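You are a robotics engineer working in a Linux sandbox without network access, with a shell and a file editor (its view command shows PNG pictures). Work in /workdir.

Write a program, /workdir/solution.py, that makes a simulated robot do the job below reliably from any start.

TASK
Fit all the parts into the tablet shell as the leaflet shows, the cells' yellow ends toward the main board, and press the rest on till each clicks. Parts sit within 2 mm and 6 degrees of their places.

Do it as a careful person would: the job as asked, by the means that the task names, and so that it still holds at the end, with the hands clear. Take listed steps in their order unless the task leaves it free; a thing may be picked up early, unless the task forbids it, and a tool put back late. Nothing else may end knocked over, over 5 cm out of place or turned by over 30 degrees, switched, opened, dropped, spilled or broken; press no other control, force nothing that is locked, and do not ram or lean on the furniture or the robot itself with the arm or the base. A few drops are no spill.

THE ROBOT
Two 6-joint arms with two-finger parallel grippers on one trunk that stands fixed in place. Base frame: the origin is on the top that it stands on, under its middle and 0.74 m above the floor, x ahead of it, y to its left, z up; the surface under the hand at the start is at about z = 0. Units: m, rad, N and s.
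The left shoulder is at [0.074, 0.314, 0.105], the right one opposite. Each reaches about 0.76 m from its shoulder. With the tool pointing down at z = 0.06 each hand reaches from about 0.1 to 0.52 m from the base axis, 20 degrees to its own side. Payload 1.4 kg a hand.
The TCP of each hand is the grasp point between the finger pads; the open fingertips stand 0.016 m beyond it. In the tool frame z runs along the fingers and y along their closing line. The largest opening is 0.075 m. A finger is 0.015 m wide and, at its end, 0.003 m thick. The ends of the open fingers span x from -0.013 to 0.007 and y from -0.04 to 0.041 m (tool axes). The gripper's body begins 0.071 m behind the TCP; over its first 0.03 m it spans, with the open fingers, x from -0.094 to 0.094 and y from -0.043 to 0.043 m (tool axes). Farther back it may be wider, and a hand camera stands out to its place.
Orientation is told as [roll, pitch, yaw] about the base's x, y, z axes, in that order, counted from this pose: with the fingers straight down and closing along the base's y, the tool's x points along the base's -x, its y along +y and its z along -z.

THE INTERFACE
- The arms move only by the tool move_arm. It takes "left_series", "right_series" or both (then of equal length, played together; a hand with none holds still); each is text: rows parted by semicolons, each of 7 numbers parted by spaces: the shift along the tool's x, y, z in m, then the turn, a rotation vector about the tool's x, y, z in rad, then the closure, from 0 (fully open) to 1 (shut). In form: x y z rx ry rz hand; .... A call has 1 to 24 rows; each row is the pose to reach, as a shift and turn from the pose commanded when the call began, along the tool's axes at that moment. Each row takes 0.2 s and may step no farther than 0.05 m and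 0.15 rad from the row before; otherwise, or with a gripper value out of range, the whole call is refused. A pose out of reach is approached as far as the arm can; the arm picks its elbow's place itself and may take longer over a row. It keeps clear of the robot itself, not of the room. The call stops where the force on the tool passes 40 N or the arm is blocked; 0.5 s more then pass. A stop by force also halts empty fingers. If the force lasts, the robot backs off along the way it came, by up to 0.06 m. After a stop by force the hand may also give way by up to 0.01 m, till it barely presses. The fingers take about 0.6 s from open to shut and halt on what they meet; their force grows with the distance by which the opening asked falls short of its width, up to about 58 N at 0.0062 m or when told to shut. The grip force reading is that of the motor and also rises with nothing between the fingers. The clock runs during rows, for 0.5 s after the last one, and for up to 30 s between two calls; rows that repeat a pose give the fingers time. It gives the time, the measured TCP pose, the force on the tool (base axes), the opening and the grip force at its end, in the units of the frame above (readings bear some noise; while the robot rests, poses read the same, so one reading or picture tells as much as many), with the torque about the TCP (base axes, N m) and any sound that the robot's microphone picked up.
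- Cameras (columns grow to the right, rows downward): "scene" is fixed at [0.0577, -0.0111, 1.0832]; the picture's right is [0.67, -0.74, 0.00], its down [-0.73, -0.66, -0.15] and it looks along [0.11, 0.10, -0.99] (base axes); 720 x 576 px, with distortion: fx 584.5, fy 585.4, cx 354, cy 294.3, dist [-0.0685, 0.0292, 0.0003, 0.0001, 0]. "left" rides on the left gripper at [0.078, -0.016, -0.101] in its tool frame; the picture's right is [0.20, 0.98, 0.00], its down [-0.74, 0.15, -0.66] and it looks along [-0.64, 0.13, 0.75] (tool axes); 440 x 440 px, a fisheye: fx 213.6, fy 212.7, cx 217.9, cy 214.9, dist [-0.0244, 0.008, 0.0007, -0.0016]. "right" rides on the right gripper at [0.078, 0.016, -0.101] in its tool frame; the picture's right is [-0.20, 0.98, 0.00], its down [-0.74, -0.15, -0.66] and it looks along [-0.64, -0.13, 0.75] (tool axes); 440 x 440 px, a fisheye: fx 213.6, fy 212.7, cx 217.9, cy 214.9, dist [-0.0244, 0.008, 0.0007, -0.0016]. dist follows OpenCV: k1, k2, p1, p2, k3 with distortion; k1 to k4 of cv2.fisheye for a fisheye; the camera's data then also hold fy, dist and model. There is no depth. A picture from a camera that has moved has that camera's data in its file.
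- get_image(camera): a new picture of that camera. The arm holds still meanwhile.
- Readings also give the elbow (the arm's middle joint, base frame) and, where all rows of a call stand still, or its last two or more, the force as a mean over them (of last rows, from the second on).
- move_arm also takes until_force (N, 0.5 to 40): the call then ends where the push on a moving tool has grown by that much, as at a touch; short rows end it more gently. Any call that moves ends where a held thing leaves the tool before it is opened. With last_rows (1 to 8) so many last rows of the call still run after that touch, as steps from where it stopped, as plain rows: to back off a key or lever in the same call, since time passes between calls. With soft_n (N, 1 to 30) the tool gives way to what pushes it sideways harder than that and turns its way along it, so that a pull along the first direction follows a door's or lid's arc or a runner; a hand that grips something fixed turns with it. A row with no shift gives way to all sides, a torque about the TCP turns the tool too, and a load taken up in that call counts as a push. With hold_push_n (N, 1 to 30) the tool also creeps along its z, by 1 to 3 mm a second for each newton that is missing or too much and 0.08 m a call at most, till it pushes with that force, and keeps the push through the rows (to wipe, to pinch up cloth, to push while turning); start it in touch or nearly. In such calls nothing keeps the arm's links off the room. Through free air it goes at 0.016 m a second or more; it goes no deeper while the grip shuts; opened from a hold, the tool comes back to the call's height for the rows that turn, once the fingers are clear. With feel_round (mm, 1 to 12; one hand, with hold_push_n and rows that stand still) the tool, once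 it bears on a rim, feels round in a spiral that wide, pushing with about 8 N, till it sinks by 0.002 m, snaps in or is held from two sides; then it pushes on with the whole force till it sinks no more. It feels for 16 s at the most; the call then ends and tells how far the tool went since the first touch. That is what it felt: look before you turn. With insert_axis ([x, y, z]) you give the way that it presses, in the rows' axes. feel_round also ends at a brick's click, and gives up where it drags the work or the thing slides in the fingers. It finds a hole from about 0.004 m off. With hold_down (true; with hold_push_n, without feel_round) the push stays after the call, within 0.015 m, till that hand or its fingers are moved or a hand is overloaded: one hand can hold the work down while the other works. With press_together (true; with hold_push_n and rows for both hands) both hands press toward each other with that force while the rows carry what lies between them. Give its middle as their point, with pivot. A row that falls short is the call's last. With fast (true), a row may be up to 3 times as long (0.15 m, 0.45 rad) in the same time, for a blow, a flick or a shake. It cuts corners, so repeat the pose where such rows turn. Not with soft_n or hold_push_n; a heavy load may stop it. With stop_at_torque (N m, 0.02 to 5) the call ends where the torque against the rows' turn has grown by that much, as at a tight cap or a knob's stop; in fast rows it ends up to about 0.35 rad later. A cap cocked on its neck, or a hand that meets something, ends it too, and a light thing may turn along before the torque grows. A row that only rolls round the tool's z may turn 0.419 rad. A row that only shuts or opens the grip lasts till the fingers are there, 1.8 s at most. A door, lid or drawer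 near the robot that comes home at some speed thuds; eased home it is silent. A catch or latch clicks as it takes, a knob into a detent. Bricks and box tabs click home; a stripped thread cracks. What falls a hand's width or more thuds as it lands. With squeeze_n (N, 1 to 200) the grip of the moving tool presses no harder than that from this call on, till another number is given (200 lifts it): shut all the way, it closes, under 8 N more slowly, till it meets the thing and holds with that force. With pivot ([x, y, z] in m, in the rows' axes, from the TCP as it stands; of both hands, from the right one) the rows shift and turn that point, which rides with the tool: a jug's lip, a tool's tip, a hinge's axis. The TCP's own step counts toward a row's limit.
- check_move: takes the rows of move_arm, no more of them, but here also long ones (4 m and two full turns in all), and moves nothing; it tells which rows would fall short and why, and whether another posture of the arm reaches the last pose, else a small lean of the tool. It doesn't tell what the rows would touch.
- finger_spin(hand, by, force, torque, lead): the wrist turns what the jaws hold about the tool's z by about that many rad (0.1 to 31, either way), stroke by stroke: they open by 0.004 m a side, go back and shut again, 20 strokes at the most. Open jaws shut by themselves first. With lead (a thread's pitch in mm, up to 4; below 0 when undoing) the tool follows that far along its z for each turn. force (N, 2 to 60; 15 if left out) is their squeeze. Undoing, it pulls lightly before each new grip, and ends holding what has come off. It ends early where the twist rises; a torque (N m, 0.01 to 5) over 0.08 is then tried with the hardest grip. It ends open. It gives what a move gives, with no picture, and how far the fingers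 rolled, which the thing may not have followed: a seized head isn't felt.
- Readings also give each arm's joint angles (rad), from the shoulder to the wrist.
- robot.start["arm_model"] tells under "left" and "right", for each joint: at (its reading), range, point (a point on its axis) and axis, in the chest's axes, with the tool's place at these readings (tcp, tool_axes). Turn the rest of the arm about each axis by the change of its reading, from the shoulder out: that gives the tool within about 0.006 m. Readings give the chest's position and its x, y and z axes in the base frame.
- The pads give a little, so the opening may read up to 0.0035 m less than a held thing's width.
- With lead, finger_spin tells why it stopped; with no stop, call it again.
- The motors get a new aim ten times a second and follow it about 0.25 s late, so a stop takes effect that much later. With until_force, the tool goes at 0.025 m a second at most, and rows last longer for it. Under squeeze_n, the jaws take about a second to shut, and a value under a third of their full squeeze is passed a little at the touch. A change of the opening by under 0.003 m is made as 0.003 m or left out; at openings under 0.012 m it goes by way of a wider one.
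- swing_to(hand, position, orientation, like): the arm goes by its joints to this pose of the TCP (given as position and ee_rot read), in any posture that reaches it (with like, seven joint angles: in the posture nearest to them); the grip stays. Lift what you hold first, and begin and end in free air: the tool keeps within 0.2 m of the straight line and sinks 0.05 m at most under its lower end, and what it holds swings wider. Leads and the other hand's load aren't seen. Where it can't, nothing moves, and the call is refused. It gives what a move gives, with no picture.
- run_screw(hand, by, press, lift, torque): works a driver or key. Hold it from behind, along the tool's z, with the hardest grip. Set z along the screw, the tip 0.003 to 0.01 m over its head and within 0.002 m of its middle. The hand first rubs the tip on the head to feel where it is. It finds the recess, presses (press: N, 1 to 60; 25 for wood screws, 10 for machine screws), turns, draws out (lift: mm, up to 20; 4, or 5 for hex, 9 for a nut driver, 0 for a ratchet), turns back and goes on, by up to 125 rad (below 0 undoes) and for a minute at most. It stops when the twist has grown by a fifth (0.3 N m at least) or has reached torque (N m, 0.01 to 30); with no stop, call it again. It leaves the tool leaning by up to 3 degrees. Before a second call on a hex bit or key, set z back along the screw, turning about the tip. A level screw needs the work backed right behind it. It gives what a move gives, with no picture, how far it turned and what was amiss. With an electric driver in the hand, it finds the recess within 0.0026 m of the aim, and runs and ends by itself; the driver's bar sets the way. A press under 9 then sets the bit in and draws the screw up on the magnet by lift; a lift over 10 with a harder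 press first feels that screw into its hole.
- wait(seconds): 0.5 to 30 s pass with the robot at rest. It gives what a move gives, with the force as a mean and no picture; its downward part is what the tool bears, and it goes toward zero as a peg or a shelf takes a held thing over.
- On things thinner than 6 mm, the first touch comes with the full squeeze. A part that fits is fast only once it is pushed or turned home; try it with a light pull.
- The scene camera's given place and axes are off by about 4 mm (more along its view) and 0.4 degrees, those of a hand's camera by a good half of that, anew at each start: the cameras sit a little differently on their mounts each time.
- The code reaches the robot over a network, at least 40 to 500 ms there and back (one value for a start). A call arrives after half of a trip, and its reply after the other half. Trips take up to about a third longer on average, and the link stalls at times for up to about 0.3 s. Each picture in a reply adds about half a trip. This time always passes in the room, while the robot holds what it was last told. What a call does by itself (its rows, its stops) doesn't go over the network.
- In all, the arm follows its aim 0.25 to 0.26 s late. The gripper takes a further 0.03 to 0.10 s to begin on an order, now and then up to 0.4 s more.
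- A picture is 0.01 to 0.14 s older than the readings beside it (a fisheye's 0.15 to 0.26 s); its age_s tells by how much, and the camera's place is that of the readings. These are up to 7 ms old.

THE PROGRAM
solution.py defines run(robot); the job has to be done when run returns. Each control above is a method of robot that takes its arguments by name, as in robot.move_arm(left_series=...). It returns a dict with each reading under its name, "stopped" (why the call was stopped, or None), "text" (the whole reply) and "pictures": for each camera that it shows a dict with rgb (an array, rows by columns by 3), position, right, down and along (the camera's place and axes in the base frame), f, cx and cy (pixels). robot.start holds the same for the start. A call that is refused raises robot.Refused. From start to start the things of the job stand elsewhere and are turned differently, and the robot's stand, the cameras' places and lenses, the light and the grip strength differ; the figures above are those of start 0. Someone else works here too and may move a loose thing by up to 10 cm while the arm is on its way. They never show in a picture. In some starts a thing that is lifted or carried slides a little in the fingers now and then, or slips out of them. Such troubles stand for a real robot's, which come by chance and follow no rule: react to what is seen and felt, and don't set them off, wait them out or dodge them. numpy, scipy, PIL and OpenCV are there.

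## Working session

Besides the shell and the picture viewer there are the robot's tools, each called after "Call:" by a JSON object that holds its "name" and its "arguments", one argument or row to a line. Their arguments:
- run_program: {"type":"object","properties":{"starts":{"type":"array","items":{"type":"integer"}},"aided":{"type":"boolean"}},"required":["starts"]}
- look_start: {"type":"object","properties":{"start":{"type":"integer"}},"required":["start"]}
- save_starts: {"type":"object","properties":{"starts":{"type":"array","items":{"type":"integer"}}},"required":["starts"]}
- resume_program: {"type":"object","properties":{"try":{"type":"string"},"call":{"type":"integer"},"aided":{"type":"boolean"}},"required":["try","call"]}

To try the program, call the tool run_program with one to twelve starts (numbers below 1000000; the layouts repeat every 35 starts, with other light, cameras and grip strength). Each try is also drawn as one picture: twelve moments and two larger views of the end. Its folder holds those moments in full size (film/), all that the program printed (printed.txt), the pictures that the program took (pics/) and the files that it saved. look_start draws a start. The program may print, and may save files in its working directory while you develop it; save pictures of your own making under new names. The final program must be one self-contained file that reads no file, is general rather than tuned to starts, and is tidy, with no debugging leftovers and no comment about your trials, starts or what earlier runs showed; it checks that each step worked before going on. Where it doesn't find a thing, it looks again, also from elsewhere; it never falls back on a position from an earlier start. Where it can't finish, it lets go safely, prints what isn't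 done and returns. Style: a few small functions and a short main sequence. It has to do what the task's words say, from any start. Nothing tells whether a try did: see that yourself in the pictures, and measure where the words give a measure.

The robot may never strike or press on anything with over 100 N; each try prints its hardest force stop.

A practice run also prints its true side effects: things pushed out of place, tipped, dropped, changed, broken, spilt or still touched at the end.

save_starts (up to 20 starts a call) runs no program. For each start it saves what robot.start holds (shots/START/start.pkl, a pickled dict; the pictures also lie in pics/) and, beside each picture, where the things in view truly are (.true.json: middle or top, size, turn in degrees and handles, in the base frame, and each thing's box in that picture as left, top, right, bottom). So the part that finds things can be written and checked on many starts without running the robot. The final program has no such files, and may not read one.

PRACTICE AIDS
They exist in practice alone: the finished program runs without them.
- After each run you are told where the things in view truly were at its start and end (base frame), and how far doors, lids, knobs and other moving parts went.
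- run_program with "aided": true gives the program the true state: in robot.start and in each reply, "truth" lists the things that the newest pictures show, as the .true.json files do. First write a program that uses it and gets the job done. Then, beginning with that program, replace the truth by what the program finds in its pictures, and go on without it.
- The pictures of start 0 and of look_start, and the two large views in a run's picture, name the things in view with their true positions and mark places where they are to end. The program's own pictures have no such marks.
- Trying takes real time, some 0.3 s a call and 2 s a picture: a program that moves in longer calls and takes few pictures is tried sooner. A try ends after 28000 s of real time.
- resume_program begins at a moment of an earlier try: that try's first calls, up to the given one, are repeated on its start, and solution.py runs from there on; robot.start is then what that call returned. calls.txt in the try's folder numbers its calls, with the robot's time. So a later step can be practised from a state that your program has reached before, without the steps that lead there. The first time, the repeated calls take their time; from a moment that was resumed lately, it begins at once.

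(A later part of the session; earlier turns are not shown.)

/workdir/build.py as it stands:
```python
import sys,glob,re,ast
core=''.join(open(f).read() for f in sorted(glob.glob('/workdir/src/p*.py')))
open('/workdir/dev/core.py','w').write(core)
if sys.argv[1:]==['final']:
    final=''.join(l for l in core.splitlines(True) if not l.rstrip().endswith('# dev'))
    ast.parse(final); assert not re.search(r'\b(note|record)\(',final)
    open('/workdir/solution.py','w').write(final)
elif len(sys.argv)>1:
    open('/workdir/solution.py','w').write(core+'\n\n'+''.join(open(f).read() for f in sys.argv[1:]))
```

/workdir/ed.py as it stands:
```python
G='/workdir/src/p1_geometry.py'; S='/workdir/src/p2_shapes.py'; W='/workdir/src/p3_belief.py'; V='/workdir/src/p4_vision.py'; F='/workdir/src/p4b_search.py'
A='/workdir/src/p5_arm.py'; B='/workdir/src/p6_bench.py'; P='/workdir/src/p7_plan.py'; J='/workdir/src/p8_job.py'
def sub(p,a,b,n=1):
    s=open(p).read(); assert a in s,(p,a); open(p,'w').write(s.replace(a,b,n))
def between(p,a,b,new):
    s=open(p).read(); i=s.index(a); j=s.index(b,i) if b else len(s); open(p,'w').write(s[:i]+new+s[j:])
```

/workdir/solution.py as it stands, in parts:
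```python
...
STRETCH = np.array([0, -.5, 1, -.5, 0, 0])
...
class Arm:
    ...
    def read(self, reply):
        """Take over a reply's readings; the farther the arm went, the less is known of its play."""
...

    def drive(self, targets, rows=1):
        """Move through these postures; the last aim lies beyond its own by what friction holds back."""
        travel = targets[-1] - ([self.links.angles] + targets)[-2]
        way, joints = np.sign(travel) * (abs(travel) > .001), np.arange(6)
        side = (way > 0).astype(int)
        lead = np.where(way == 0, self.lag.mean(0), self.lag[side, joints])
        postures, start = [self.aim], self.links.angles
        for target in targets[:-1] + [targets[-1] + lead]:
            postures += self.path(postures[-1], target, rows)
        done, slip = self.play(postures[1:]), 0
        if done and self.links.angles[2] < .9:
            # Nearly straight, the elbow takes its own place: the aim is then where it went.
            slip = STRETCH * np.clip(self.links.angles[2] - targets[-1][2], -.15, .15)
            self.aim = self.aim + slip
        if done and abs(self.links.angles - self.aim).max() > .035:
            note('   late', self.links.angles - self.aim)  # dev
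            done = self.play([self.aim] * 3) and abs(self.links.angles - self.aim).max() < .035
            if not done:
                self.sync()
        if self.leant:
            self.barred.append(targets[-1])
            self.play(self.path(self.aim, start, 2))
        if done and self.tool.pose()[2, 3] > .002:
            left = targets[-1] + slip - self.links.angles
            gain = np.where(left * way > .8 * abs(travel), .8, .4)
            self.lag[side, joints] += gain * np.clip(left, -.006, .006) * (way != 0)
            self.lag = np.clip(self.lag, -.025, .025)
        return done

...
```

```bash
cd /workdir && cat src/p6_bench.py src/p7_plan.py
```

```text
# ---------------------------------------------------------------- what lies where

FOUND = .5
NEARBY, EVERYWHERE = .11, .7
FOOT = .036, .1
EYE, SIGHT = np.array([.078, 0, -.118]), np.array([(-.65, 0, .76), (-.76, 0, -.65)])


class Unfinished(Exception):
    pass


class Thing(Body):
    def __init__(self, world, name):
        super().__init__(world, None, np.eye(4), [0] * 6, SHAPES[name])
        self.name, self.found, self.seat = name, False, None
        self.failed, self.decoys, self.leads = [], [], []
        self.corners = np.concatenate([solid.corners for solid in self.solids])
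        self.radius = norm(self.corners[:, :2], axis=1).max()
        self.faint = .15 if name in SHINY else .3
        self.basis = np.diag([1, 1, 1, 1, 1, name != 'motor'])

    def place(self):
        return self.pose()[:3, 3]

    def underside(self, share=1, count=11):
        ticks = np.linspace(-share, share, count)
        return self.corners.max(0) * list(itertools.product(ticks, ticks, [0]))


def headroom(points, things, margin=0):
    """How far each point can sink till it meets the table or one of the things."""
    room = points[..., 2].copy()
    for thing in things:
        pose = thing.pose()
        near = norm(points[..., :2] - pose[:2, 3], axis=-1) < thing.radius + margin
        for solid in thing.solids if near.any() else []:
            normals = solid.normals @ pose[:3, :3].T
            gap = (points[near] - pose[:3, 3]) @ normals.T - solid.offsets - margin * (abs(normals[:, 2]) < .7)
            up = normals[:, 2] >= 0
            meets = gap / (normals[:, 2] + np.where(up, 1e-6, -1e-6))
            enter, leave = meets[:, up].max(1), meets[:, ~up].min(1)
            room[near] = np.minimum(room[near], np.where(enter <= leave, enter, np.inf))
    return room


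class Bench:
    """The arms, the shell, the trays and the parts, and the ways to find and follow them."""

    def __init__(self, robot):
        self.robot, self.world, self.sounds = robot, World(), []
        self.arms = [Arm(robot, self.world, side, self.sounds) for side in ('left', 'right')]
        self.camera = Camera(self.world, None, camera_pose(robot.start['pictures']['scene']), [4, 4, 6, 7, 7, 7])
        self.shell, self.trays = Thing(self.world, 'shell'), [Thing(self.world, name) for name in STANDS]
        self.shell.local, self.parts = flat(.3, .1, 0, -np.pi / 2), []
        for tray in self.trays:
            for name, x, y, yaw in STANDS[tray.name]:
                self.parts.append(Thing(self.world, name))
                if name not in STREWN:
                    self.parts[-1].put(tray, flat(x * MM, y * MM, .012, np.radians(yaw)), [.4, .4, .1, 2, 2, 10])

    def known(self, but=None):
        return [thing for thing in [self.shell, *self.trays, *self.parts] if thing.found and thing is not but]

    def around(self, view):
        """The known things that are near enough to count in a picture, and the fingers."""
        eye = view.camera.pose()[:3, 3]
        things = [thing for thing in self.known() if norm(thing.place()[:2] - eye[:2]) < thing.radius + 1.3 * eye[2]]
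        return things + sum([arm.fingers for arm in self.arms if arm.camera is view.camera], [])

    def track(self, view, but):
        """Fit the known things, but some, to a picture; gives the shell or tray that fills most of it if that doesn't match."""
        things, saved, fits = self.around(view), self.world.save(), []
        wanted = [thing for thing in things if thing not in but and thing.parent not in but[1:]]
        for rough, stages in (1, STAGES[1:]), (1, STAGES), (3, STAGES[1:]):
            sketch = fit(self.world, view, things, wanted, rough, stages)
            if sketch is None:
                return None
            fits.append((sketch.support(*wanted)[0], sketch, self.world.save()))
            self.world.restore(saved)
            if fits[-1][0] > .78:
                break
        _, sketch, fitted = max(fits, key=lambda found: found[0])
        share, points, stand = max([(*sketch.support(stand), stand) for stand in [self.shell, *self.trays]], key=lambda mark: mark[1])
        self.world.restore(fitted)  # dev
        record('track', view, sketch, stand.name, share, points)  # dev
        self.world.restore(saved)  # dev
        if share < .4 and points > 80:
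            return stand
        self.world.restore(fitted)
        view.known = sketch

    def orient(self, view, part=None, steady=False):
        """Place a picture among the known things, searching for one that is not where it should be; false if it is needed and not found.

        The part in question counts among them only if it is steady."""
        doubtful = None if steady else part
        stand = self.track(view, [doubtful])
        if not stand:
            return True
        before = self.world.save()
        if not self.find(stand, view, stand.place(), .14):
            below = norm(stand.place()[:2] - view.camera.pose()[:2, 3]) < stand.radius + .06
            needed = stand is self.shell and below or part and stand is part.parent
            return not needed and not self.track(view, [doubtful, stand])
        pose, moved = stand.seen_from(view.camera), self.world.save()
        self.world.restore(before)
        if not self.world.tie(stand, view.camera, pose, [3, 3, 3, 15, 15, 15]):
            note('   moved', stand.name)  # dev
            self.world.restore(moved)
        return not self.track(view, [doubtful])

    def match(self, view, thing, rough):
        """Fit one thing, with what it carries, to a picture.

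        Tells how well it is seen, at how many points, and how much that counts where it wasn't known to lie."""
        things = self.around(view)
        things += [thing] * (thing not in things)
        wanted = [other for other in things if other is thing or other.parent is thing]
        sketch = fit(self.world, view, things, wanted, rough)
        share, points = sketch.support(*wanted) if sketch else (0, 0)
        (likeness, visible), weight = sketch.likeness(thing) if points else (0, 0), 1
        if points and thing in self.parts:
            weight = min(1, .25 + visible) ** 2 * min(1, points / 20) * (sketch.novelty(thing, view.known) if view.known else 1)
        elif points:
            weight = min(1, points / 250)
        record('match', view, sketch, thing.name, share, points, likeness, weight, *thing.place()[:2] * 1e3)  # dev
        return share * likeness, points, weight

    def bareness(self, view, part):
        """Share of the known edges under a part that show in a picture all the same."""
        others = [thing for thing in self.around(view) if thing is not part]
        sketch = Sketch(view, others)
        if not sketch.trace(others):
            return 0
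        sketch.compare(2, .25)
        sketch.pull(np.zeros(len(sketch.points)), .5)
        view.known = sketch
        return sketch.bareness(part)

    def look(self, arm, part, slack=None, steady=False, blind=False):
        """Follow the hand and a part in a new picture; tells how well the part is seen, below 0 if nothing fits.

        A part that matches clearly better within the slack around its place is taken to have moved;
        one whose place shows bare is lost.
        A blind look follows the hand alone."""
        view = arm.view()
        if not self.orient(view, part, steady):
            arm.rest()
            return -1
        if blind:
            return 0
        before = self.world.save()
        score, points, _ = self.match(view, part, 0)
        best, bar = self.world.save(), score + 2 / np.sqrt(points + 40)
        for _ in range(2):
            if slack and bar < .85:
                self.world.restore(before)
                part.loosen(slack)
                other = self.match(view, part, 2)[0]
                if other > bar:
                    note('   shifted', twist(inv(before[1][self.world.bodies.index(part)]['local']) @ part.local) * 1e3)  # dev
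                    score, bar, best = other, other, self.world.save()
        if slack and score < .8 and part.parent is not arm.tool:
            self.world.restore(best)
            if self.bareness(view, part) > max(.7, score + .2):
                note('   bare', score)  # dev
                self.world.restore(before)
                part.found = False
                return self.find(part, view, part.place(), .04)
            self.world.restore(before)
            other = score < .7 and self.find(part, view, part.place(), .04, max(FOUND, bar))
            if other:
                return other
        self.world.restore(best)
        return score

    def lay(self, thing, pose, eye):
        """Suppose a thing at a level pose, slid along the line of sight till it rests on what is known."""
        thing.found = True
        if thing not in self.parts:
            thing.put(None, pose, [15, 15, .5, 3, 3, 80])
            for part in self.parts:
                part.found |= part.parent is thing
            return
        guess = pose[:3, 3].copy()
        for _ in range(2):
            height = np.percentile(self.ground(thing, pose, .8)[1], 70)
            pose = frame(guess + (eye - guess) * (height - guess[2]) / (eye[2] - guess[2]), pose[:3, :3])
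        thing.put(None, pose, [6, 6, 3, 90, 90, 100])

    def ground(self, part, pose, share):
        """Points on that share of a part's underside, and the height of what is known to lie below them."""
        footprint = part.underside(share)
        points = apply(pose, footprint)
        return footprint, points[:, 2] - headroom(points, self.known(part))

    def settle(self, part):
        """Suppose a part tilted as it would come to rest on what is under it."""
        x, y, _ = part.place()
        level = flat(x, y, 0, heading(part.pose()))
        footprint, height = self.ground(part, level, 1)
        plane = optimize.linprog([1, 0, 0], -np.c_[np.ones(len(height)), footprint[:, :2]], -height, bounds=(None, None)).x
        pitch, roll = np.arcsin(np.clip(plane[1:], -.7, .7))
        part.put(None, level @ frame((0, 0, plane[0]), (roll, -pitch, 0)), [3, 3, 1.5, 50, 50, 60])

    def allowed(self, thing, place):
        """False for places off the table, on an arm's foot or the leaflet, or taken by a like part."""
        if not self.shell.found:
            return .1 < place[0] < .5
        if any((abs(place[:2] - arm.links.base[:2]) < FOOT).all() for arm in self.arms):
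            return False
        x, y, _ = apply(inv(self.shell.pose()), place)
        twins = [other for other in self.known(thing) if other.name == thing.name]
        left, far = (-.58, .3 if x < -.24 else .17) if thing.name in (*STREWN, *STANDS) else (-.42, .15)
        return (-.36 < y < far and left < x < .52
                and all(norm(twin.place()[:2] - place[:2]) > .8 * twin.corners.max(0)[:2].min() for twin in twins))

    def find(self, thing, view, centre, reach, bar=FOUND):
        """Search a picture for a thing within reach of a place; tells how well it is seen, 0 if not above the bar."""
        eye, saved, best = view.camera.pose()[:3, 3], self.world.save(), (bar, None)
        if thing in self.parts:
            pitch, span = max(eye[2] / view.focal, thing.radius / 18), np.pi / SYMMETRY.get(thing.name, 2)
            guesses = search(view, thing.solids, centre, reach, pitch, .012, heading(thing.pose()) + np.array([-span, span]))
        else:
            load = [solid.moved(part.local) for part in self.parts if part.parent is thing for solid in part.solids]
            pitch = .007 if thing is self.shell else .004
            guesses = search(view, thing.solids + load, centre, reach, pitch, 0, (-2.5, -.6))
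        guesses = [pose for _, pose in guesses if abs(pose[:2, 3] - centre[:2]).max() < reach + .01 and self.allowed(thing, pose[:3, 3])]
        for pose in guesses[:6] if thing in self.parts else guesses[:2] * 3:
            self.lay(thing, pose, eye)
            score, _, weight = self.match(view, thing, 2)
            if score > FOUND and weight > .2:
                thing.leads.append(thing.place())
            score *= weight * .75 ** sum(norm(decoy - thing.place()) < thing.radius for decoy in thing.decoys)
            if score > best[0]:
                best = score, self.world.save()
            self.world.restore(saved)
        if best[1] and thing in self.parts:
            self.world.restore(best[1])
            self.settle(thing)
            score, _, weight = self.match(view, thing, 1)
            if score * weight > .95 * best[0]:
                best = score * weight, self.world.save()
                note('   settled', thing.pose()[2, :2] * 1e3)  # dev
        if best[1]:
            self.world.restore(best[1])
            note('found', thing.name, 'score %.2f' % best[0], thing.place() * 1e3, np.degrees(heading(thing.pose())))  # dev
        return best[0] if best[1] else 0

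    def use(self, arm):
        self.arms[1 - self.arms.index(arm)].park(True)
        arm.park(False)
        return arm

    def overlook(self, spots, weights, sharp):
        """A picture that shows much of these spots, best from within a distance, and how well it shows each."""
        places = RANDOM.normal(RANDOM.choice(spots, 800, p=weights / weights.sum()), .06)
        poses = np.array([flat(x if self.shell.found else min(x, .33), y, z, yaw) @ frame(turn=(0, lean, 0)) @ DOWN for (x, y, _), z, yaw, lean
                          in zip(places, *RANDOM.uniform((.06, -2.5, -.4), (.15, 2.5, 0), (800, 3)).T)])
        sights = (spots - poses[:, None, :3, 3]) @ poses[:, :3, :3] - EYE
        ahead, down = np.moveaxis(unit(sights) @ SIGHT.T, -1, 0)
        shown = (ahead > .68) * (down < -.22) * np.minimum(1, sharp / norm(sights, axis=-1)) ** 4
        arm, k = choose(self, poses, -3 * np.log(shown @ weights + 1e-9), 2.5)
        if arm is None:
            return self.scene(), 0
        arm.opening = OPEN
        arm.travel(poses[k])
        return arm.view(), shown[k]

    def scene(self):
        return View(self.robot.get_image(camera='scene')['pictures']['scene'], self.camera)

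    def seek(self, things, place, reach):
        """Look around a place, ever farther and from other sides, till all these things are found.

        A good match that was too much hidden to count is followed up from close by."""
        grid = itertools.product(np.arange(0, .56, .025), np.arange(-.9, .7, .025), [.01])
        spots = np.array([spot for spot in grid if self.allowed(things[0], spot)])
        unseen, size, distance = 1, min(thing.radius for thing in things), norm(spots - place, axis=1)
        followed = []
        for thing in things:
            thing.leads.clear()
        for k in range(35):
            weights = unseen * ((distance < reach + .03) / (1 + (distance / reach) ** 2) ** 3 + 1e-12)
            leads = [lead for thing in things if not thing.found for lead in thing.leads
                     if self.allowed(thing, lead) and all(norm(lead - other) > .015 for other in followed)]
            if leads and k % 3:
                followed.append(leads[-1])
                note('   lead', leads[-1] * 1e3)  # dev
                view, shown = self.overlook(np.array(leads[-1:]), np.ones(1), .17)[0], 0
            else:
                view, shown = (self.scene(), 0) if k % 6 == 0 and size > .04 else self.overlook(spots, weights, .17 + 3 * size)
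            eye, unseen = view.camera.pose()[:3, 3], unseen * (1 - .85 * shown)
            area = min((place, reach), (eye, 1.3 * eye[2]), key=lambda area: area[1])
            for thing in things if self.orient(view) else []:
                if not thing.found:
                    self.find(thing, view, *area, np.clip(FOUND + .05 - k / 100, .35, FOUND))
            if all(thing.found for thing in things):
                return
            reach = min(1.15 * reach, EVERYWHERE if size > .04 else 1.4 * NEARBY)
        raise Unfinished(f'the {next(thing.name for thing in things if not thing.found)} is not found')

    def survey(self):
        for arm in self.arms:
            arm.sync()
            fit(self.world, arm.view(), arm.fingers, arm.fingers)
        self.seek([self.shell], np.array([.28, -.15, 0]), .4)
        self.orient(self.scene())
        note('scene', self.shell.place() * 1e3, np.degrees(heading(self.shell.pose())))  # dev
        self.seek(self.trays + [part for part in self.parts if not part.parent], self.shell.place(), EVERYWHERE)


# ---------------------------------------------------------------- choosing a grip

HULL = np.array([(.076, 0, -.14, 1), (-.01, .064, -.09, 1), (-.01, -.064, -.09, 1), (-.056, 0, -.13, 1)])
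BULK = np.array([.015, .03, .03, .06, .05, .055])
SPREAD = np.transpose([(0, .045 * side, 0, 1) for side in BOTH])
KNUCKLE = MM * np.array([(-8.5, 3.5, -4), (-12, 3.5, -8), (-17, 4, -13), (-21, 6, -18), (-25, 7, -23), (-30, 8, -28), (-36, 14, -36), (-42, 20, -45)])
GAP, EDGE = .0035, .005
Way = collections.namedtuple('Way', 'cost arm grip width shallow mark target')


def strain(bench, arm, poses):
    """Cost of bringing the tool to each pose and just above it: infinite out of reach, high near obstacles."""
    links, both = arm.links, np.array([poses, raised(poses, .015)])
    angles, miss = links.inverse(both)
    reached = ((norm(miss[..., :3], axis=-1) < MM) & (norm(miss[..., 3:], axis=-1) < .01)).all(0)
    spare = np.minimum(angles - links.limits[0], links.limits[1] - angles).min((0, -1))
    hull = np.stack([*(poses @ point for point in HULL), links.joint(angles[0], 2), links.joint(angles[0], 4)], -2)[..., :3]
    x, y, z = np.moveaxis(apply(inv(bench.shell.pose()), hull), -1, 0)
    base = np.where(z < .19, .085 - norm(hull[..., :2] - links.base[:2], axis=-1), -1)
    post, wall, table = .08 - norm(hull[..., :2] - (-.04, 0), axis=-1), x - .5, .02 - z
    leaflet, rack = np.minimum(y - .18 - .25 * z, .26 - abs(x - .04)), np.minimum(y - .16 - .6 * z, -.4 - x)
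    crowded = np.maximum(0, (np.max([base, post, wall, table, leaflet, rack], 0) + BULK).max(-1))
    x, y, z, _ = np.moveaxis(inv(bench.shell.pose()) @ poses @ SPREAD, -2, 0)
    crowded = crowded + .03 * ((x < -.405) & (y > .125) & (z < .055)).any(-1)
    reached &= (wall + BULK).max(-1) < .024
    reached &= (links.sense * angles[0, ..., 0] > -np.pi / 2) | (apply(inv(bench.shell.pose()), links.base)[0] < .25)
    for posture in arm.barred:
        reached &= norm((angles[0] - posture) / [.1, .1, .1, .1, .1, .3], axis=-1) > 1
    return np.where(reached, 12 * np.maximum(0, .2 - spare) + 35 * np.maximum(0, 1 - angles[0, ..., 2]) ** 2 + 150 * crowded, np.inf)


def finger_room(poses, widths, gap, things, margin=.0007):
    """How far the tool can sink from each pose, with the fingers anywhere from widths apart to gap wider a side."""
    rings = [(x, y, 0) for x in (-.0053, -.0018, .0018, .0053) for y in np.linspace(0, gap + .0028, 3)]
    rings += [(x, y, z) for x, thickness, z in KNUCKLE for y in (.001, gap + thickness)]
    points = np.array(rings) + np.multiply.outer(widths, [0, .5, 0])[..., None, :]
    points = np.concatenate([points, points * [1, -1, 1]], -2)
    points = points @ np.swapaxes(poses[..., :3, :3], -1, -2) + poses[..., None, :3, 3]
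    return headroom(points, things, margin).min(-1)


def grips(bench, part, pose, gap=GAP, lifting=True):
    """Ways to take a part at a pose: tool poses in its axes, widths, whether the tips must touch down, marks, costs.

    They touch down where they can't get enough of the part's sides between them otherwise,
    but not beside a ledge that they would then grip too. Narrow grips leave the part on the camera's side."""
    ways = itertools.product(enumerate(HANDLES[part.name]), (0, 2), np.arange(-6, 7) / 10, (0, -.15, .15))
    poses, sizes, marks, costs = [], [], [], []
    for (k, (x, y, quarter, *size)), half, lean, roll in ways:
        if lean < -.25 or not roll:
            poses.append(flat(x * MM, y * MM, 0, (quarter + half) * np.pi / 2) @ frame(turn=(roll, lean, 0)) @ DOWN)
            sizes.append(size)
            marks.append((k, half, lean > .15))
            hidden = poses[-1][:2, 0] @ (x, y) * MM / part.radius * (size[0] < 13)
            costs.append(4 * abs(lean) + 12 * lean ** 2 + 25 * abs(roll) + .06 * np.hypot(x, y) + .01 * size[0] + 1.6 * hidden
                         + 1.5 * part.failed.count(marks[-1]))
    poses, (widths, top, lowest) = np.array(poses), np.transpose(sizes) * MM
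    dip = .0053 * abs(poses[:, 2, 0])
    footprint, height = bench.ground(part, pose, 1)
    afloat = min(0, pose[2, 3]) + max(0, (apply(pose, footprint)[:, 2] - height).min() - MM)
    ground, inner, outer = [np.maximum(lowest + dip, afloat - finger_room(pose @ poses, *sweep, bench.known(part), margin))
                            for *sweep, margin in ((widths, gap, .0007), (widths, 0, .002), (widths + 2 * gap, 0, .0007))]
    bite = top + dip - ground
    scant = bite < (.004 if lifting else .002)
    ledge = scant & (np.maximum(ground, inner) > outer + MM) & lifting
    shallow = scant & ~ledge
    tipping = (lowest > 0) & (headroom(apply(pose, poses[:, :3, 3] + (0, 0, .002)), bench.known(part)) > .005)
    poses[:, 2, 3] = np.where(shallow, ground, np.maximum(top - .0045 + dip / 2, ground + .0007))
    costs = costs + np.maximum(0, .003 - bite) * 700 + 4 * (bite < .0016) + 8 * (bite < .0012) + 3 * tipping + 3 * ledge
    return poses, widths, shallow, marks, costs


def release_height(bench, part, target, poses, widths):
    """How high above a target the part is let go, so that the fingers stay clear."""
    return np.maximum(.0033, .0012 - finger_room(target @ poses, widths, .002, bench.known(part)))


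def choose(bench, poses, costs, limit=np.inf):
    """The arm and the number of the cheapest tool pose within a limit of strain that the robot agrees to, if there is one."""
    while True:
        strains = np.array([strain(bench, arm, poses) for arm in bench.arms])
        moves = [1.5 * arm.parked + norm(twist(inv(arm.tool.pose()) @ poses)[:, 3:], axis=1) / 2 for arm in bench.arms]
        total = np.where(strains < limit, strains, np.inf) + costs + moves
        a, k = np.unravel_index(total.argmin(), total.shape)
        if total[a, k] == np.inf:
            return None, None
        if bench.use(bench.arms[a]).admits(poses[k]):
            return bench.arms[a], k


def pressing(bench, point, ahead):
    """The arm and the turn of its tool for pressing on a point with the lower edge of the fingertips, which must not trail if they move ahead."""
    ways = list(itertools.product(np.arange(16) * np.pi / 8, (-.12, -.25, -.4, -.55, -.7, .12, .25, .4)))
    turns = np.array([flat(yaw=yaw) @ frame(turn=(0, lean, 0)) @ DOWN @ flat(np.sign(lean) * EDGE) for yaw, lean in ways])
    poses, leans = flat(*point) @ turns, np.array(ways)[:, 1]
    room = finger_room(poses, np.zeros(len(poses)), 0, bench.known())
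    costs = 5 * abs(leans) + (leans > 0) + 700 * np.maximum(0, room.max() - room - MM) + 20 * (turns[:, :3, 3] @ ahead > 1e-6)
    arm, k = choose(bench, poses, costs)
    return arm, arm and turns[k]


def free_seats(bench, part):
    seats = [flat(*np.array(seat) * MM) for seat in SEATS[part.name]]
    taken = [other.seat for other in bench.parts if other.seat is not None and other is not part]
    return [seat for seat in seats if not any(np.allclose(seat, other) for other in taken)]


def resting_spots(bench, part):
    """Free places on the table in front of the shell, in the shell's axes."""
    shell = bench.shell.pose()
    spots = [flat(x, -.097 - max(part.radius, .03), 0, yaw) for x in np.arange(-2, 3) * .06 for yaw in np.arange(8) * np.pi / 4]
    ring = np.array(list(itertools.product(np.linspace(-1, 1, 9), np.linspace(-1, 1, 9), [0]))) * (part.corners.max(0) + .012)
    points = np.array([apply(shell @ spot, ring) for spot in spots])
    free = (headroom(points, bench.known(part)) > points[..., 2] - MM).all(1)
    for x, y, _ in [(0, 0, 0)] + [arm.links.base for arm in bench.arms]:
        free &= (norm(points[..., :2] - (x, y), axis=-1) > (.11 if y else .06)).all(1)
    return [spot for spot, ok in zip(spots, free) if ok]


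def cheapest(bench, part):
    """The cheapest way to take a part to a seat, or to a spot to regrip it at."""
    poses, widths, shallow, marks, costs = grips(bench, part, part.pose())
    shell, seats, ways = bench.shell.pose(), free_seats(bench, part), [Way(np.inf, *[None] * 6)]
    picks = {arm: costs + strain(bench, arm, part.pose() @ poses) + .5 * arm.parked for arm in bench.arms}

    def offer(targets, extras):
        for arm, pick in picks.items():
            best = np.argsort(pick)[:min(np.isfinite(pick).sum(), 1500 // len(targets))]
            if len(best):
                total = pick[best] + strain(bench, arm, shell @ np.array(targets)[:, None] @ poses[best])
                for target, extra, row in zip(targets, extras, total):
                    row = row + 500 * release_height(bench, part, shell @ target, poses[best], widths[best])
                    k = best[row.argmin()]
                    ways.append(Way(row.min() + extra, arm, poses[k], widths[k], shallow[k], marks[k], target))

    offer(seats, [0] * len(seats))
    spots = resting_spots(bench, part) if min(way.cost for way in ways) > 5.7 and seats[0][2, 3] < .02 else []
    if spots:
        plain = poses[(np.array(marks)[:, 0] < 2) & (poses[:, 2, 2] < -.99)]
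        onward = [strain(bench, arm, shell @ np.array(spots)[:, None] @ plain)
                  + strain(bench, arm, shell @ np.array(seats)[:, None] @ plain).min(0) for arm in bench.arms]
        offer(spots, 3 + np.min(onward, (0, 2)))
    return min(ways, key=lambda way: way.cost)


def plan(bench, part):
    """The cheapest way that the robot agrees to; its cost is infinite if there is none."""
    while True:
        way = cheapest(bench, part)
        if way.arm: note('  plan %.1f' % way.cost, way.arm.side, 'lean %.2f' % way.grip[2, 0], way.mark, way.shallow, way.target[:3, 3] * 1e3)  # dev
        poses = part.pose(), way.arm and bench.shell.pose() @ way.target
        if not way.arm or all(bench.use(way.arm).admits(pose @ way.grip) for pose in poses):
            return way


def awkwardness(bench, part, pose):
    """Cost of the easiest grip on a part at a pose."""
    poses, *_, costs = grips(bench, part, pose)
    best = np.argsort(costs)[:200]
    return min(30, *[(costs[best] + strain(bench, arm, pose @ poses[best])).min() for arm in bench.arms])


def better_place(bench, part):
    """A free spot behind a part, in its axes, and a push from there that makes it clearly easier to take; None if there is none."""
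    pose, pushes = part.pose(), []
    bar = awkwardness(bench, part, pose) - 3
    for way in np.r_[np.eye(3)[:2], -np.eye(3)[:2]]:
        spot = -way * (part.corners.max(0) + .005)
        if abs(headroom(apply(pose, [spot]), bench.known(part), .004)[0]) > .0025:
            continue
        for length in np.arange(1, 20) * .007:
            shift = flat(yaw=heading(pose))[:3, :3] @ way * length
            footprint, height = bench.ground(part, flat(*shift) @ pose, 1)
            rise = height - apply(pose, footprint)[:, 2]
            if rise.max() > .0025 or np.percentile(rise, 40) < -.003 or not bench.allowed(part, part.place() + shift):
                break
            pushes.append((awkwardness(bench, part, flat(*shift) @ pose) + 20 * length, spot, shift))
    cost, *push = min(pushes, key=lambda push: push[0], default=[bar])
    return push if cost < bar else None
```

```bash
cd /workdir && cat src/p8_job.py
```

```text
# ---------------------------------------------------------------- the job

AWKWARD = 12
NUDGED = [3, 3, 1.5, 60, 60, 100]


def slid(part):
    """How far a held part may have moved between the fingers."""
    x, y = abs(part.local[1, :2])
    return [.5 + 1.5 * y, .5 + 1.5 * x, 2, 60 + 40 * x, 60 + 40 * y, 30]


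def close_in(bench, arm, part, goal, tolerance, tries):
    """Move and look till the tool, or the part that it holds, is where the goal wants it; false if it won't get there."""
    held = part.parent is arm.tool
    for attempt in range(tries + 4):
        if not arm.go(goal()):
            return False
        part.loosen([.03, .03, .1, 3, 3, 3] if held else [.15, .15, .1, 3, 3, 3])
        seen = bench.look(arm, part, slid(part), blind=part.name in SHINY) if held else bench.look(arm, part, steady=True)
        point = part.local if held else np.eye(4)
        miss = twist(inv(goal() @ point) @ arm.tool.pose() @ point) / MM
        note('   miss', miss, '%.2f' % seen)  # dev
        if 0 <= seen < part.faint / 4 and not held:
            return False
        if seen >= 0 and (abs(miss) < np.array(tolerance) * (1 + attempt / 10 + (attempt >= tries) / 2)).all():
            return True
    return False


def approach(bench, part):
    """Bring a hand over a part and choose a way to take it as it is seen from there; None if it is not there."""
    for _ in range(4):
        way, before = plan(bench, part), part.pose()
        if not way.arm:
            break
        way.arm.opening = min(OPEN, way.width + .02)
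        way.arm.travel(raised(before @ way.grip, .045))
        part.loosen([1, 1, .2, 10, 10, 25])
        seen = bench.look(way.arm, part, [8, 8, 2, 80, 80, 150])
        if seen < 0:
            part.failed.append(way.mark)
        elif seen < part.faint / (3 if part.parent in bench.trays and not part.failed else 1):
            part.failed += [way.mark] * bool(part.decoys)
            return None
        elif norm(twist(inv(before) @ part.pose()) / [.006, .006, .002, .06, .06, .1]) < 1.5:
            break
    return way


def clasp(bench, part, way):
    """Close the fingers; tells where the part sits between them, seen while it still lies at its known height."""
    arm, closing = way.arm, way.grip[:3, 1]
    if way.shallow:
        arm.go(part.pose() @ way.grip)
        arm.push(min(22, 5 + 5 * len(part.failed)))
    arm.grip(0)
    off = twist(inv(part.pose()) @ arm.tool.pose() @ inv(way.grip))
    note('   closed', arm.width, off * 1e3, 'plan z %.1f' % (way.grip[2, 3] * 1e3), arm.force)  # dev
    if abs(arm.width - way.width) > .003:
        arm.grip(min(OPEN, way.width + 2 * GAP))
        return None
    part.nudge(np.r_[closing * (closing @ off[:3]), 0, 0, off[5]])
    along, across = abs(closing[1::-1]).round(), abs(closing[:2]).round()
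    part.loosen([*.25 + 4 * across, .05, 8, 8, 80])
    bench.world.tie(part, arm.tool, part.seen_from(arm.tool), [*.1 + 99 * along, 99, 999, 999, 999 if part.name == 'motor' else 6])
    bench.look(arm, part)
    note('   clasp', twist(way.grip @ part.seen_from(arm.tool)) * 1e3)  # dev
    return part.seen_from(arm.tool)


def descend(bench, part, way, pose, gap=GAP, tolerance=(2, 1.5, 1.3)):
    """Bring the open fingers down to where they are to shut, given the pose to take the part at."""
    arm, above = way.arm, lambda height: lambda: raised(pose() @ way.grip, height)
    arm.grip(min(OPEN, way.width + 2 * gap + .001))
    return (close_in(bench, arm, part, above(.011), [1.3, 1.3, 3, 40, 40, 40], 4)
            and close_in(bench, arm, part, above(.003 * way.shallow), np.r_[tolerance, 60, 60, 40] + np.eye(6)[2] * way.shallow, 4))


def tucked(bench, part):
    """The shift that draws a part out from under the shell's edge; zero if it is free."""
    x, y, z = apply(part.seen_from(bench.shell), part.underside(1, 21)).T
    depth = np.where((abs(x) < .125) & (z < .014), .085 - abs(y), 0).max()
    return bench.shell.pose()[:3, 1] * np.sign(y.mean()) * (depth + .004) * (depth > 0)


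def pick(bench, part, way):
    """Take a part and lift it; false unless it is in the fingers."""
    if not descend(bench, part, way, part.pose):
        return False
    arm, held, aside = way.arm, clasp(bench, part, way), tucked(bench, part)
    if held is not None and aside.any():
        note('   tucked', aside * 1e3)  # dev
        arm.shift(aside + (0, 0, .005), (.2, .5, .8, 1, 1))
    if way.shallow or aside.any():
        arm.ease()
    else:
        arm.rise(.035, 4)
    if held is not None and holds(way):
        part.put(arm.tool, held, [.15, .15, .5, 25, 25, 10])
    return part.parent is arm.tool


def place(bench, part, way):
    """Carry the held part to just over its target; false if it doesn't get there."""
    arm, target = way.arm, lambda: bench.shell.pose() @ way.target
    above = lambda height: lambda: raised(target() @ inv(part.local), height)
    if not arm.travel(above(.03)()) or not holds(way):
        return False
    seen = bench.look(arm, part, slid(part))
    height = release_height(bench, part, target(), inv(part.local), way.width)
    note('   in hand', twist(way.grip @ part.local) * 1e3, 'release', height, '%.2f' % seen)  # dev
    slack = 3 if not way.target[2, 3] else .35 if part.name == 'cell' else .5
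    return (close_in(bench, arm, part, above(height + .005), [2, 2, 3, 60, 60, 60], 2) and
            close_in(bench, arm, part, above(height), [slack, slack, max(1.2, slack), 40, 40, slack / part.radius], 10))


def holds(way):
    return way.arm.width > way.width - .003


def lower(bench, part, way):
    """Bring a held part straight down till it is just clear of what lies below."""
    arm, others = way.arm, bench.known(part)
    footprint, height = bench.ground(part, part.pose(), 1)
    room = min(*apply(part.pose(), footprint)[:, 2] - height, finger_room(arm.tool.pose(), way.width, .002, others))
    arm.go(raised(arm.tool.pose(), min(0, .004 - room)), 4)


def release(bench, part, way):
    """Open as wide as there is room, come clear and see where the part lies; false if it is not seen."""
    arm, tool = way.arm, way.arm.tool.pose()
    note('   drop', holds(way) and offset(bench, part, way.target))  # dev
    gaps = [gap for gap in (.006, .004, .003) if finger_room(tool, way.width, gap, bench.known(part)) > 0
            and finger_room(tool, way.width + 2 * gap, 0, [part]) > -MM]
    if holds(way) and norm(offset(bench, part, way.target)[:2]) < 5:
        pose = part.seen_from(bench.shell)
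        part.put(bench.shell, flat(*pose[:2, 3], way.target[2, 3] + MM, heading(pose)), [1, 1, 1, 25, 25, 25])
    else:
        bench.settle(part)
    arm.grip(min(OPEN, way.width + 2 * max(gaps, default=.002)))
    arm.rise(.022)
    return bench.look(arm, part, NUDGED) > part.faint / 2


def touch(bench, part, spot, ahead=(0, 0, 0), wanted=lambda: True):
    """Set shut fingertips on a spot of a part if that is still wanted after a look; gives their arm if they got there."""
    point = lambda: apply(part.pose(), [*spot[:2], .01])
    arm, turn = pressing(bench, point() - [0, 0, .007], ahead)
    if arm is None:
        return None

    def above(height=.0035):
        pose = flat(*point()) @ turn
        return raised(pose, height - finger_room(pose, 0, 0, bench.known()))

    arm.opening = 0
    arm.travel(above(.025))
    if not any(arm.grip(0) and arm.width < .004 for _ in range(5)):
        arm.grip(arm.width + .008)
    part.loosen([.5, .5, .2, 5, 5, 15])
    bench.look(arm, part, NUDGED if part.seat is None else None)
    note('   laid', offset(bench, part, min(free_seats(bench, part), key=lambda seat: norm(offset(bench, part, seat)[:2]))))  # dev
    if part.found and not arm.opening and wanted() and close_in(bench, arm, part, above, [1.2, 1.2, 1.7, 90, 90, 90], 5):
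        arm.go(above(0))
        return arm


def shove(bench, part):
    """Push a part to where it is easier to take, as over the edge of a tray; false if that can't be done."""
    push = better_place(bench, part)
    arm = push and touch(bench, part, *push)
    if arm:
        shift, start = push[1], arm.tool.pose()
        note('   drag', push[0] * 1e3, shift * 1e3)  # dev
        arm.push(4)
        arm.push(4, shift + .003 * unit(shift), 24)
        moved = (arm.tool.pose() - start)[:2, 3] - .003 * unit(shift)[:2]
        arm.ease()
        part.put(None, flat(*moved) @ part.pose(), [4, 4, 2, 50, 50, 100])
    return bool(arm)


def carry(bench, part):
    """Take a part to its seat or a place to regrip it; false if it is then not seen."""
    way = approach(bench, part)
    if not way:
        part.decoys.append(part.place())
        return False
    part.last = part.place()
    if way.cost > AWKWARD and shove(bench, part):
        return True
    if not way.arm:
        part.decoys.append(part.place())
        return False
    if not pick(bench, part, way):
        part.failed.append(way.mark)
        if not way.arm.go(raised(part.pose() @ way.grip, .03)):
            way.arm.ease()
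        part.loosen([2, 2, .5, 30, 30, 60])
        return True
    if not any(place(bench, part, way) for _ in range(3) if holds(way)) and holds(way):
        lower(bench, part, way)
    part.last = part.place()
    return release(bench, part, way)


def offset(bench, part, seat):
    return twist(inv(bench.shell.pose() @ seat) @ part.pose()) / MM


def seat_near(bench, part, within=6):
    """The seat that a part lies squarely in, within so many mm, if any."""
    for seat in free_seats(bench, part) if part.found else []:
        off = offset(bench, part, seat)
        if norm(off[:2]) < within and (abs(off[5]) < 80 or part.name == 'motor'):
            return seat


def astray(bench, part, seat):
    """How far a part's shift and its turn each take it from a seat, in mm."""
    off = offset(bench, part, seat)
    return norm(off[:2]), .6 * abs(off[5]) * part.radius * (part.name != 'motor')


def centre(bench, part, seat):
    """Square a part that lies beside its seat by narrowing the fingers till one is at the seat's edge; false if they can't."""
    off, home = offset(bench, part, seat)[:3] * (MM, MM, 0), lambda: raised(bench.shell.pose() @ seat, MM / 2)
    gap, (shifted, turned) = .0025 + max(.0016, abs(off).max()), astray(bench, part, seat)
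    poses, widths, shallow, marks, costs = grips(bench, part, home(), gap, False)
    across = poses[:, :3, 1] @ off
    useful = ((abs(across) > .55 * norm(off)) | (turned > shifted)) & (costs < 9) & (widths / 2 + abs(across) < OPEN / 2 - .0015)
    arm, k = choose(bench, home() @ poses, np.where(useful, costs - 2000 * abs(across), np.inf))
    if arm is None:
        return False
    side = np.sign(across[k]) * (shifted > turned)
    way = Way(0, arm, poses[k] @ flat(y=-side * MM / 2), widths[k], shallow[k], marks[k], seat)
    note('   centre', off * 1e3, arm.side, way.mark, way.shallow)  # dev
    arm.opening = opening = min(OPEN, way.width + 2 * gap + .001)
    arm.travel(raised(home() @ way.grip, .025))
    if bench.look(arm, part, NUDGED) and descend(bench, part, way, home, gap, (1.5, .5, .7)):
        if way.shallow:
            arm.go(home() @ way.grip)
            arm.push(3)
        aside = twist(inv(home() @ poses[k]) @ arm.tool.pose())[1]
        arm.grip(way.width + 2 * max(0, -side * aside), 6)
        note('   squeezed', arm.width * 1e3, aside * 1e3, twist(inv(home() @ poses[k]) @ arm.tool.pose()) * 1e3)  # dev
        arm.grip(opening)
        part.nudge(np.r_[-poses[k, :3, 1] * across[k], 0, 0, -offset(bench, part, seat)[5] * MM / 2])
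    arm.ease()
    part.loosen([1, 1, .7, 30, 30, 20])
    bench.look(arm, part, NUDGED)
    note('   centred', offset(bench, part, seat))  # dev
    return True


def press(bench, part):
    """Press the middle of a part that lies in its seat, ever harder, till it clicks."""
    arm, heard = touch(bench, part, (0, 0), wanted=lambda: seat_near(bench, part, 1.8) is not None), len(bench.sounds)
    if arm is None:
        return
    for force in (13, 22, 30, 30):
        if 'snap' in bench.sounds[heard:] or not arm.push(force):
            break
        note('   press', (0, 0), force, arm.force, bench.sounds[heard:])  # dev
    arm.ease()
    if 'snap' not in bench.sounds[heard:]:
        part.loosen([.7, .7, .7, 20, 20, 20])
        bench.look(arm, part, NUDGED)


def fitted(bench, part, heard):
    """True if a part is in a seat: a cell lying flat in it, anything else having clicked since so many sounds."""
    seat = seat_near(bench, part)
    if seat is not None and part.name == 'cell':
        return (abs(offset(bench, part, seat)) < [.9, .9, 1.2, 20, 20, 25]).all()
    return seat is not None and bench.sounds[heard:][-1:] == ['snap']


def fasten(bench, part, heard):
    """If a part lies at a seat, get it home; true if it is then fitted."""
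    note('   lies', offset(bench, part, min(free_seats(bench, part), key=lambda seat: norm(offset(bench, part, seat)[:2]))))  # dev
    presses, allowed = 0, 1.1
    for attempt in range(8):
        seat = seat_near(bench, part)
        if seat is None or fitted(bench, part, heard):
            break
        miss = max(astray(bench, part, seat))
        if (part.name == 'cell' or miss > allowed) and attempt < 7 and centre(bench, part, seat):
            presses, allowed = 0, 1.6
        elif miss < 1.6 and part.name != 'cell' and presses < 3:
            press(bench, part)
            presses, allowed = presses + 1, 0 if presses else .7
        else:
            break
    if not fitted(bench, part, heard):
        return False
    part.seat = seat_near(bench, part)
    part.put(bench.shell, part.seat, [.3, .3, .2, 3, 3, 8])
    bench.look(next(arm for arm in bench.arms if not arm.parked), part)
    note('   DONE', part.name, offset(bench, part, part.seat))  # dev
    return True


def fit_in(bench, part):
    """Get one part into a seat, however often it has to be found and taken again."""
    part.last, heard = part.place(), len(bench.sounds)
    for attempt in range(15):
        note('PART', part.name, attempt)  # dev
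        if not (part.found and carry(bench, part)):
            part.found = False
            bench.seek([part], part.last, NEARBY)
        if fasten(bench, part, heard):
            return
    raise Unfinished(f'the {part.name} does not stay in its seat')


def secure(bench, last):
    """Press again, nearest first, as long as a part that has clicked is heard to have come loose."""
    latched = [part for part in bench.parts if part.seat is not None and part.name != 'cell']
    loose = lambda: bench.sounds.count('snap') - bench.sounds.count('pop') < len(latched)
    for part in sorted(latched, key=lambda part: norm(part.place() - last.place())):
        if loose():
            note('SECURE', part.name)  # dev
            press(bench, part)
    if loose():
        raise Unfinished('a part has come loose')


def assemble(bench):
    for part in sorted(bench.parts, key=lambda part: (list(SEATS).index(part.name), -part.place()[2])):
        fit_in(bench, part)
        secure(bench, part)


def run(robot):
    bench = Bench(robot)
    try:
        bench.survey()
        assemble(bench)
    except Unfinished as trouble:
        print(f'Stopped, as {trouble}. Not fitted:', ', '.join(part.name for part in bench.parts if part.seat is None))
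    for arm in bench.arms:
        arm.park(True)
```

```bash
cd /workdir && cat exp/hop.py | head -60; cd dev; cat t121.py; python3 t121.py 047 2>&1 | tail -40
```

```text
import pickle
def note(*a): pass
def record(*a): pass
def drive(self, targets, rows=1, anchor=False):
        travel = targets[-1] - ([self.links.angles] + targets)[-2]
        way, joints = np.sign(travel) * (abs(travel) > .001), np.arange(6)
        side = (way > 0).astype(int)
        lead = np.where(way == 0, self.lag.mean(0), self.lag[side, joints])
        postures, start = [self.aim], self.links.angles
        for target in targets[:-1] + [targets[-1] + lead]:
            postures += self.path(postures[-1], target, rows)
        done, slip = self.play(postures[1:]), 0
        if done and anchor and self.links.angles[2] < .9:
            slip = STRETCH * np.clip(self.links.angles[2] - targets[-1][2], -.15, .15)
            self.aim = self.aim + slip
        left = targets[-1] + slip - self.links.angles
        gain = np.where(left * way > .8 * abs(travel), .8, .4)
        self.lag[side, joints] += gain * np.clip(left, -.006, .006) * (way != 0)
        self.lag = np.clip(self.lag, -.025, .025)
def run(robot):
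    bench=Bench(robot); out=[]; rng=np.random.default_rng(1)
    for arm in bench.arms: arm.sync()
    arm=bench.use(bench.arms[0]); L=arm.links
    for r,lean in ((.53,-.3),(.515,-.3),(.5,-.3),(.47,-.3),(.3,0)):
        g=flat(*L.base[:2],.05,-.9)@flat(r)@frame(turn=(0,lean,0))@DOWN
        for policy in range(4):
            arm.sync(); arm.travel(raised(g,.03)); p=g
            for k in range(14):
                p=flat(*rng.normal(0,.0008,3))@g; q=arm.posture(p)
                if policy<2: drive(arm,[q],2,policy==0)
                else: drive(arm,[q+np.array([[0,-.023,-.026,.029,0,0],[0,-.017,-.017,.018,0,0]][policy-2]),q],2)
                out.append((r,policy,k,q,L.angles-q,twist(inv(p)@arm.tool.pose()),(flat(yaw=.9)@(arm.tool.pose()-p))[:3,3]))
    pickle.dump(out,open('hop.pkl','wb'))
import pickle,glob,sys,numpy as np
np.set_printoptions(precision=1,suppress=True,linewidth=200)
for f in sorted(glob.glob('/workdir/runs/%s*/hop.pkl'%sys.argv[1])):
    D=pickle.load(open(f,'rb'))
    for r in sorted({d[0] for d in D})[::-1]:
        s=[]
        for p in sorted({d[1] for d in D}):
            e=np.array([d[6] for d in D if d[0]==r and d[1]==p])*1e3
            s.append('%s max%.1f'%(np.sqrt((e**2).mean(0)),abs(e[:,2]).max()))
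        print('J3 %.2f'%[d[3][2] for d in D if d[0]==r][0],' | '.join(s))
J3 0.32 [2.4 0.9 3.9] max7.4 | [1.8 0.7 6.7] max13.8 | [2.7 1.  7.9] max18.6 | [1.7 1.  5.3] max8.9
J3 0.68 [2.6 0.8 5.8] max11.5 | [1.1 0.4 2.9] max4.8 | [0.9 0.5 3.3] max6.2 | [1.2 0.5 3.2] max6.1
J3 0.89 [0.9 0.4 3.1] max6.5 | [1.  0.5 1.9] max3.8 | [0.8 0.8 2.8] max7.4 | [0.5 0.7 2.8] max7.0
J3 1.17 [1.  0.4 1.6] max4.5 | [1.1 0.7 0.8] max1.6 | [0.8 0.5 1.5] max4.0 | [0.7 0.8 1.4] max3.4
J3 1.71 [1.1 0.8 1.4] max2.3 | [0.8 0.4 1. ] max2.3 | [0.7 0.5 0.8] max1.8 | [0.6 0.4 1. ] max2.6
J3 0.32 [1.1 0.8 3.9] max5.6 | [2.6 0.6 7.7] max12.2 | [ 2.   0.9 11.5] max17.3 | [1.7 1.  7.8] max13.7
J3 0.68 [0.8 0.5 2.6] max4.7 | [0.8 0.5 2.2] max3.6 | [1.3 1.1 3. ] max6.4 | [0.9 0.7 3.6] max5.3
J3 0.89 [2.7 0.5 5.8] max11.2 | [1.7 0.6 3.2] max5.4 | [1.5 0.9 2.5] max6.1 | [0.9 0.6 2.6] max4.1
J3 1.17 [1.4 0.5 1.7] max2.9 | [1.  0.7 1.7] max3.6 | [1.1 0.7 2.4] max6.7 | [0.9 0.7 2.4] max5.2
J3 1.71 [0.7 1.  1.5] max4.4 | [1.  0.4 1.1] max3.3 | [0.7 0.6 0.7] max1.9 | [0.5 0.5 1. ] max2.2
```

```bash
cd /workdir && cp -r src bak/src_ctx14a && cat > /tmp/e.py <<'EOF'
from ed import *
sub(A,"""        if done and self.links.angles[2] < .9:
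            # Nearly straight""","""        if done and self.links.angles[2] < .55:
            # Nearly straight""")
sub(A,"""        if done and abs(self.links.angles - self.aim).max() > .035:
""","""        if done and self.late():
""")
sub(A,"""and abs(self.links.angles - self.aim).max() < .035
""","""and not self.late()
""")
sub(A,"""    def drive(self, targets, rows=1):""","""    def late(self):
        \"\"\"True if a joint is farther from its aim than friction and the play of a stretched elbow explain.\"\"\"
        behind = self.links.angles - self.aim
        return abs(behind - STRETCH * np.clip(behind[2], -.15, .15) * (self.links.angles[2] < 1)).max() > .035

    def drive(self, targets, rows=1):""")
EOF
PYTHONPATH=. python3 /tmp/e.py && python3 build.py exp/main.py && python3 -c "import ast;ast.parse(open('solution.py').read())"
```

```text
(no output)
```

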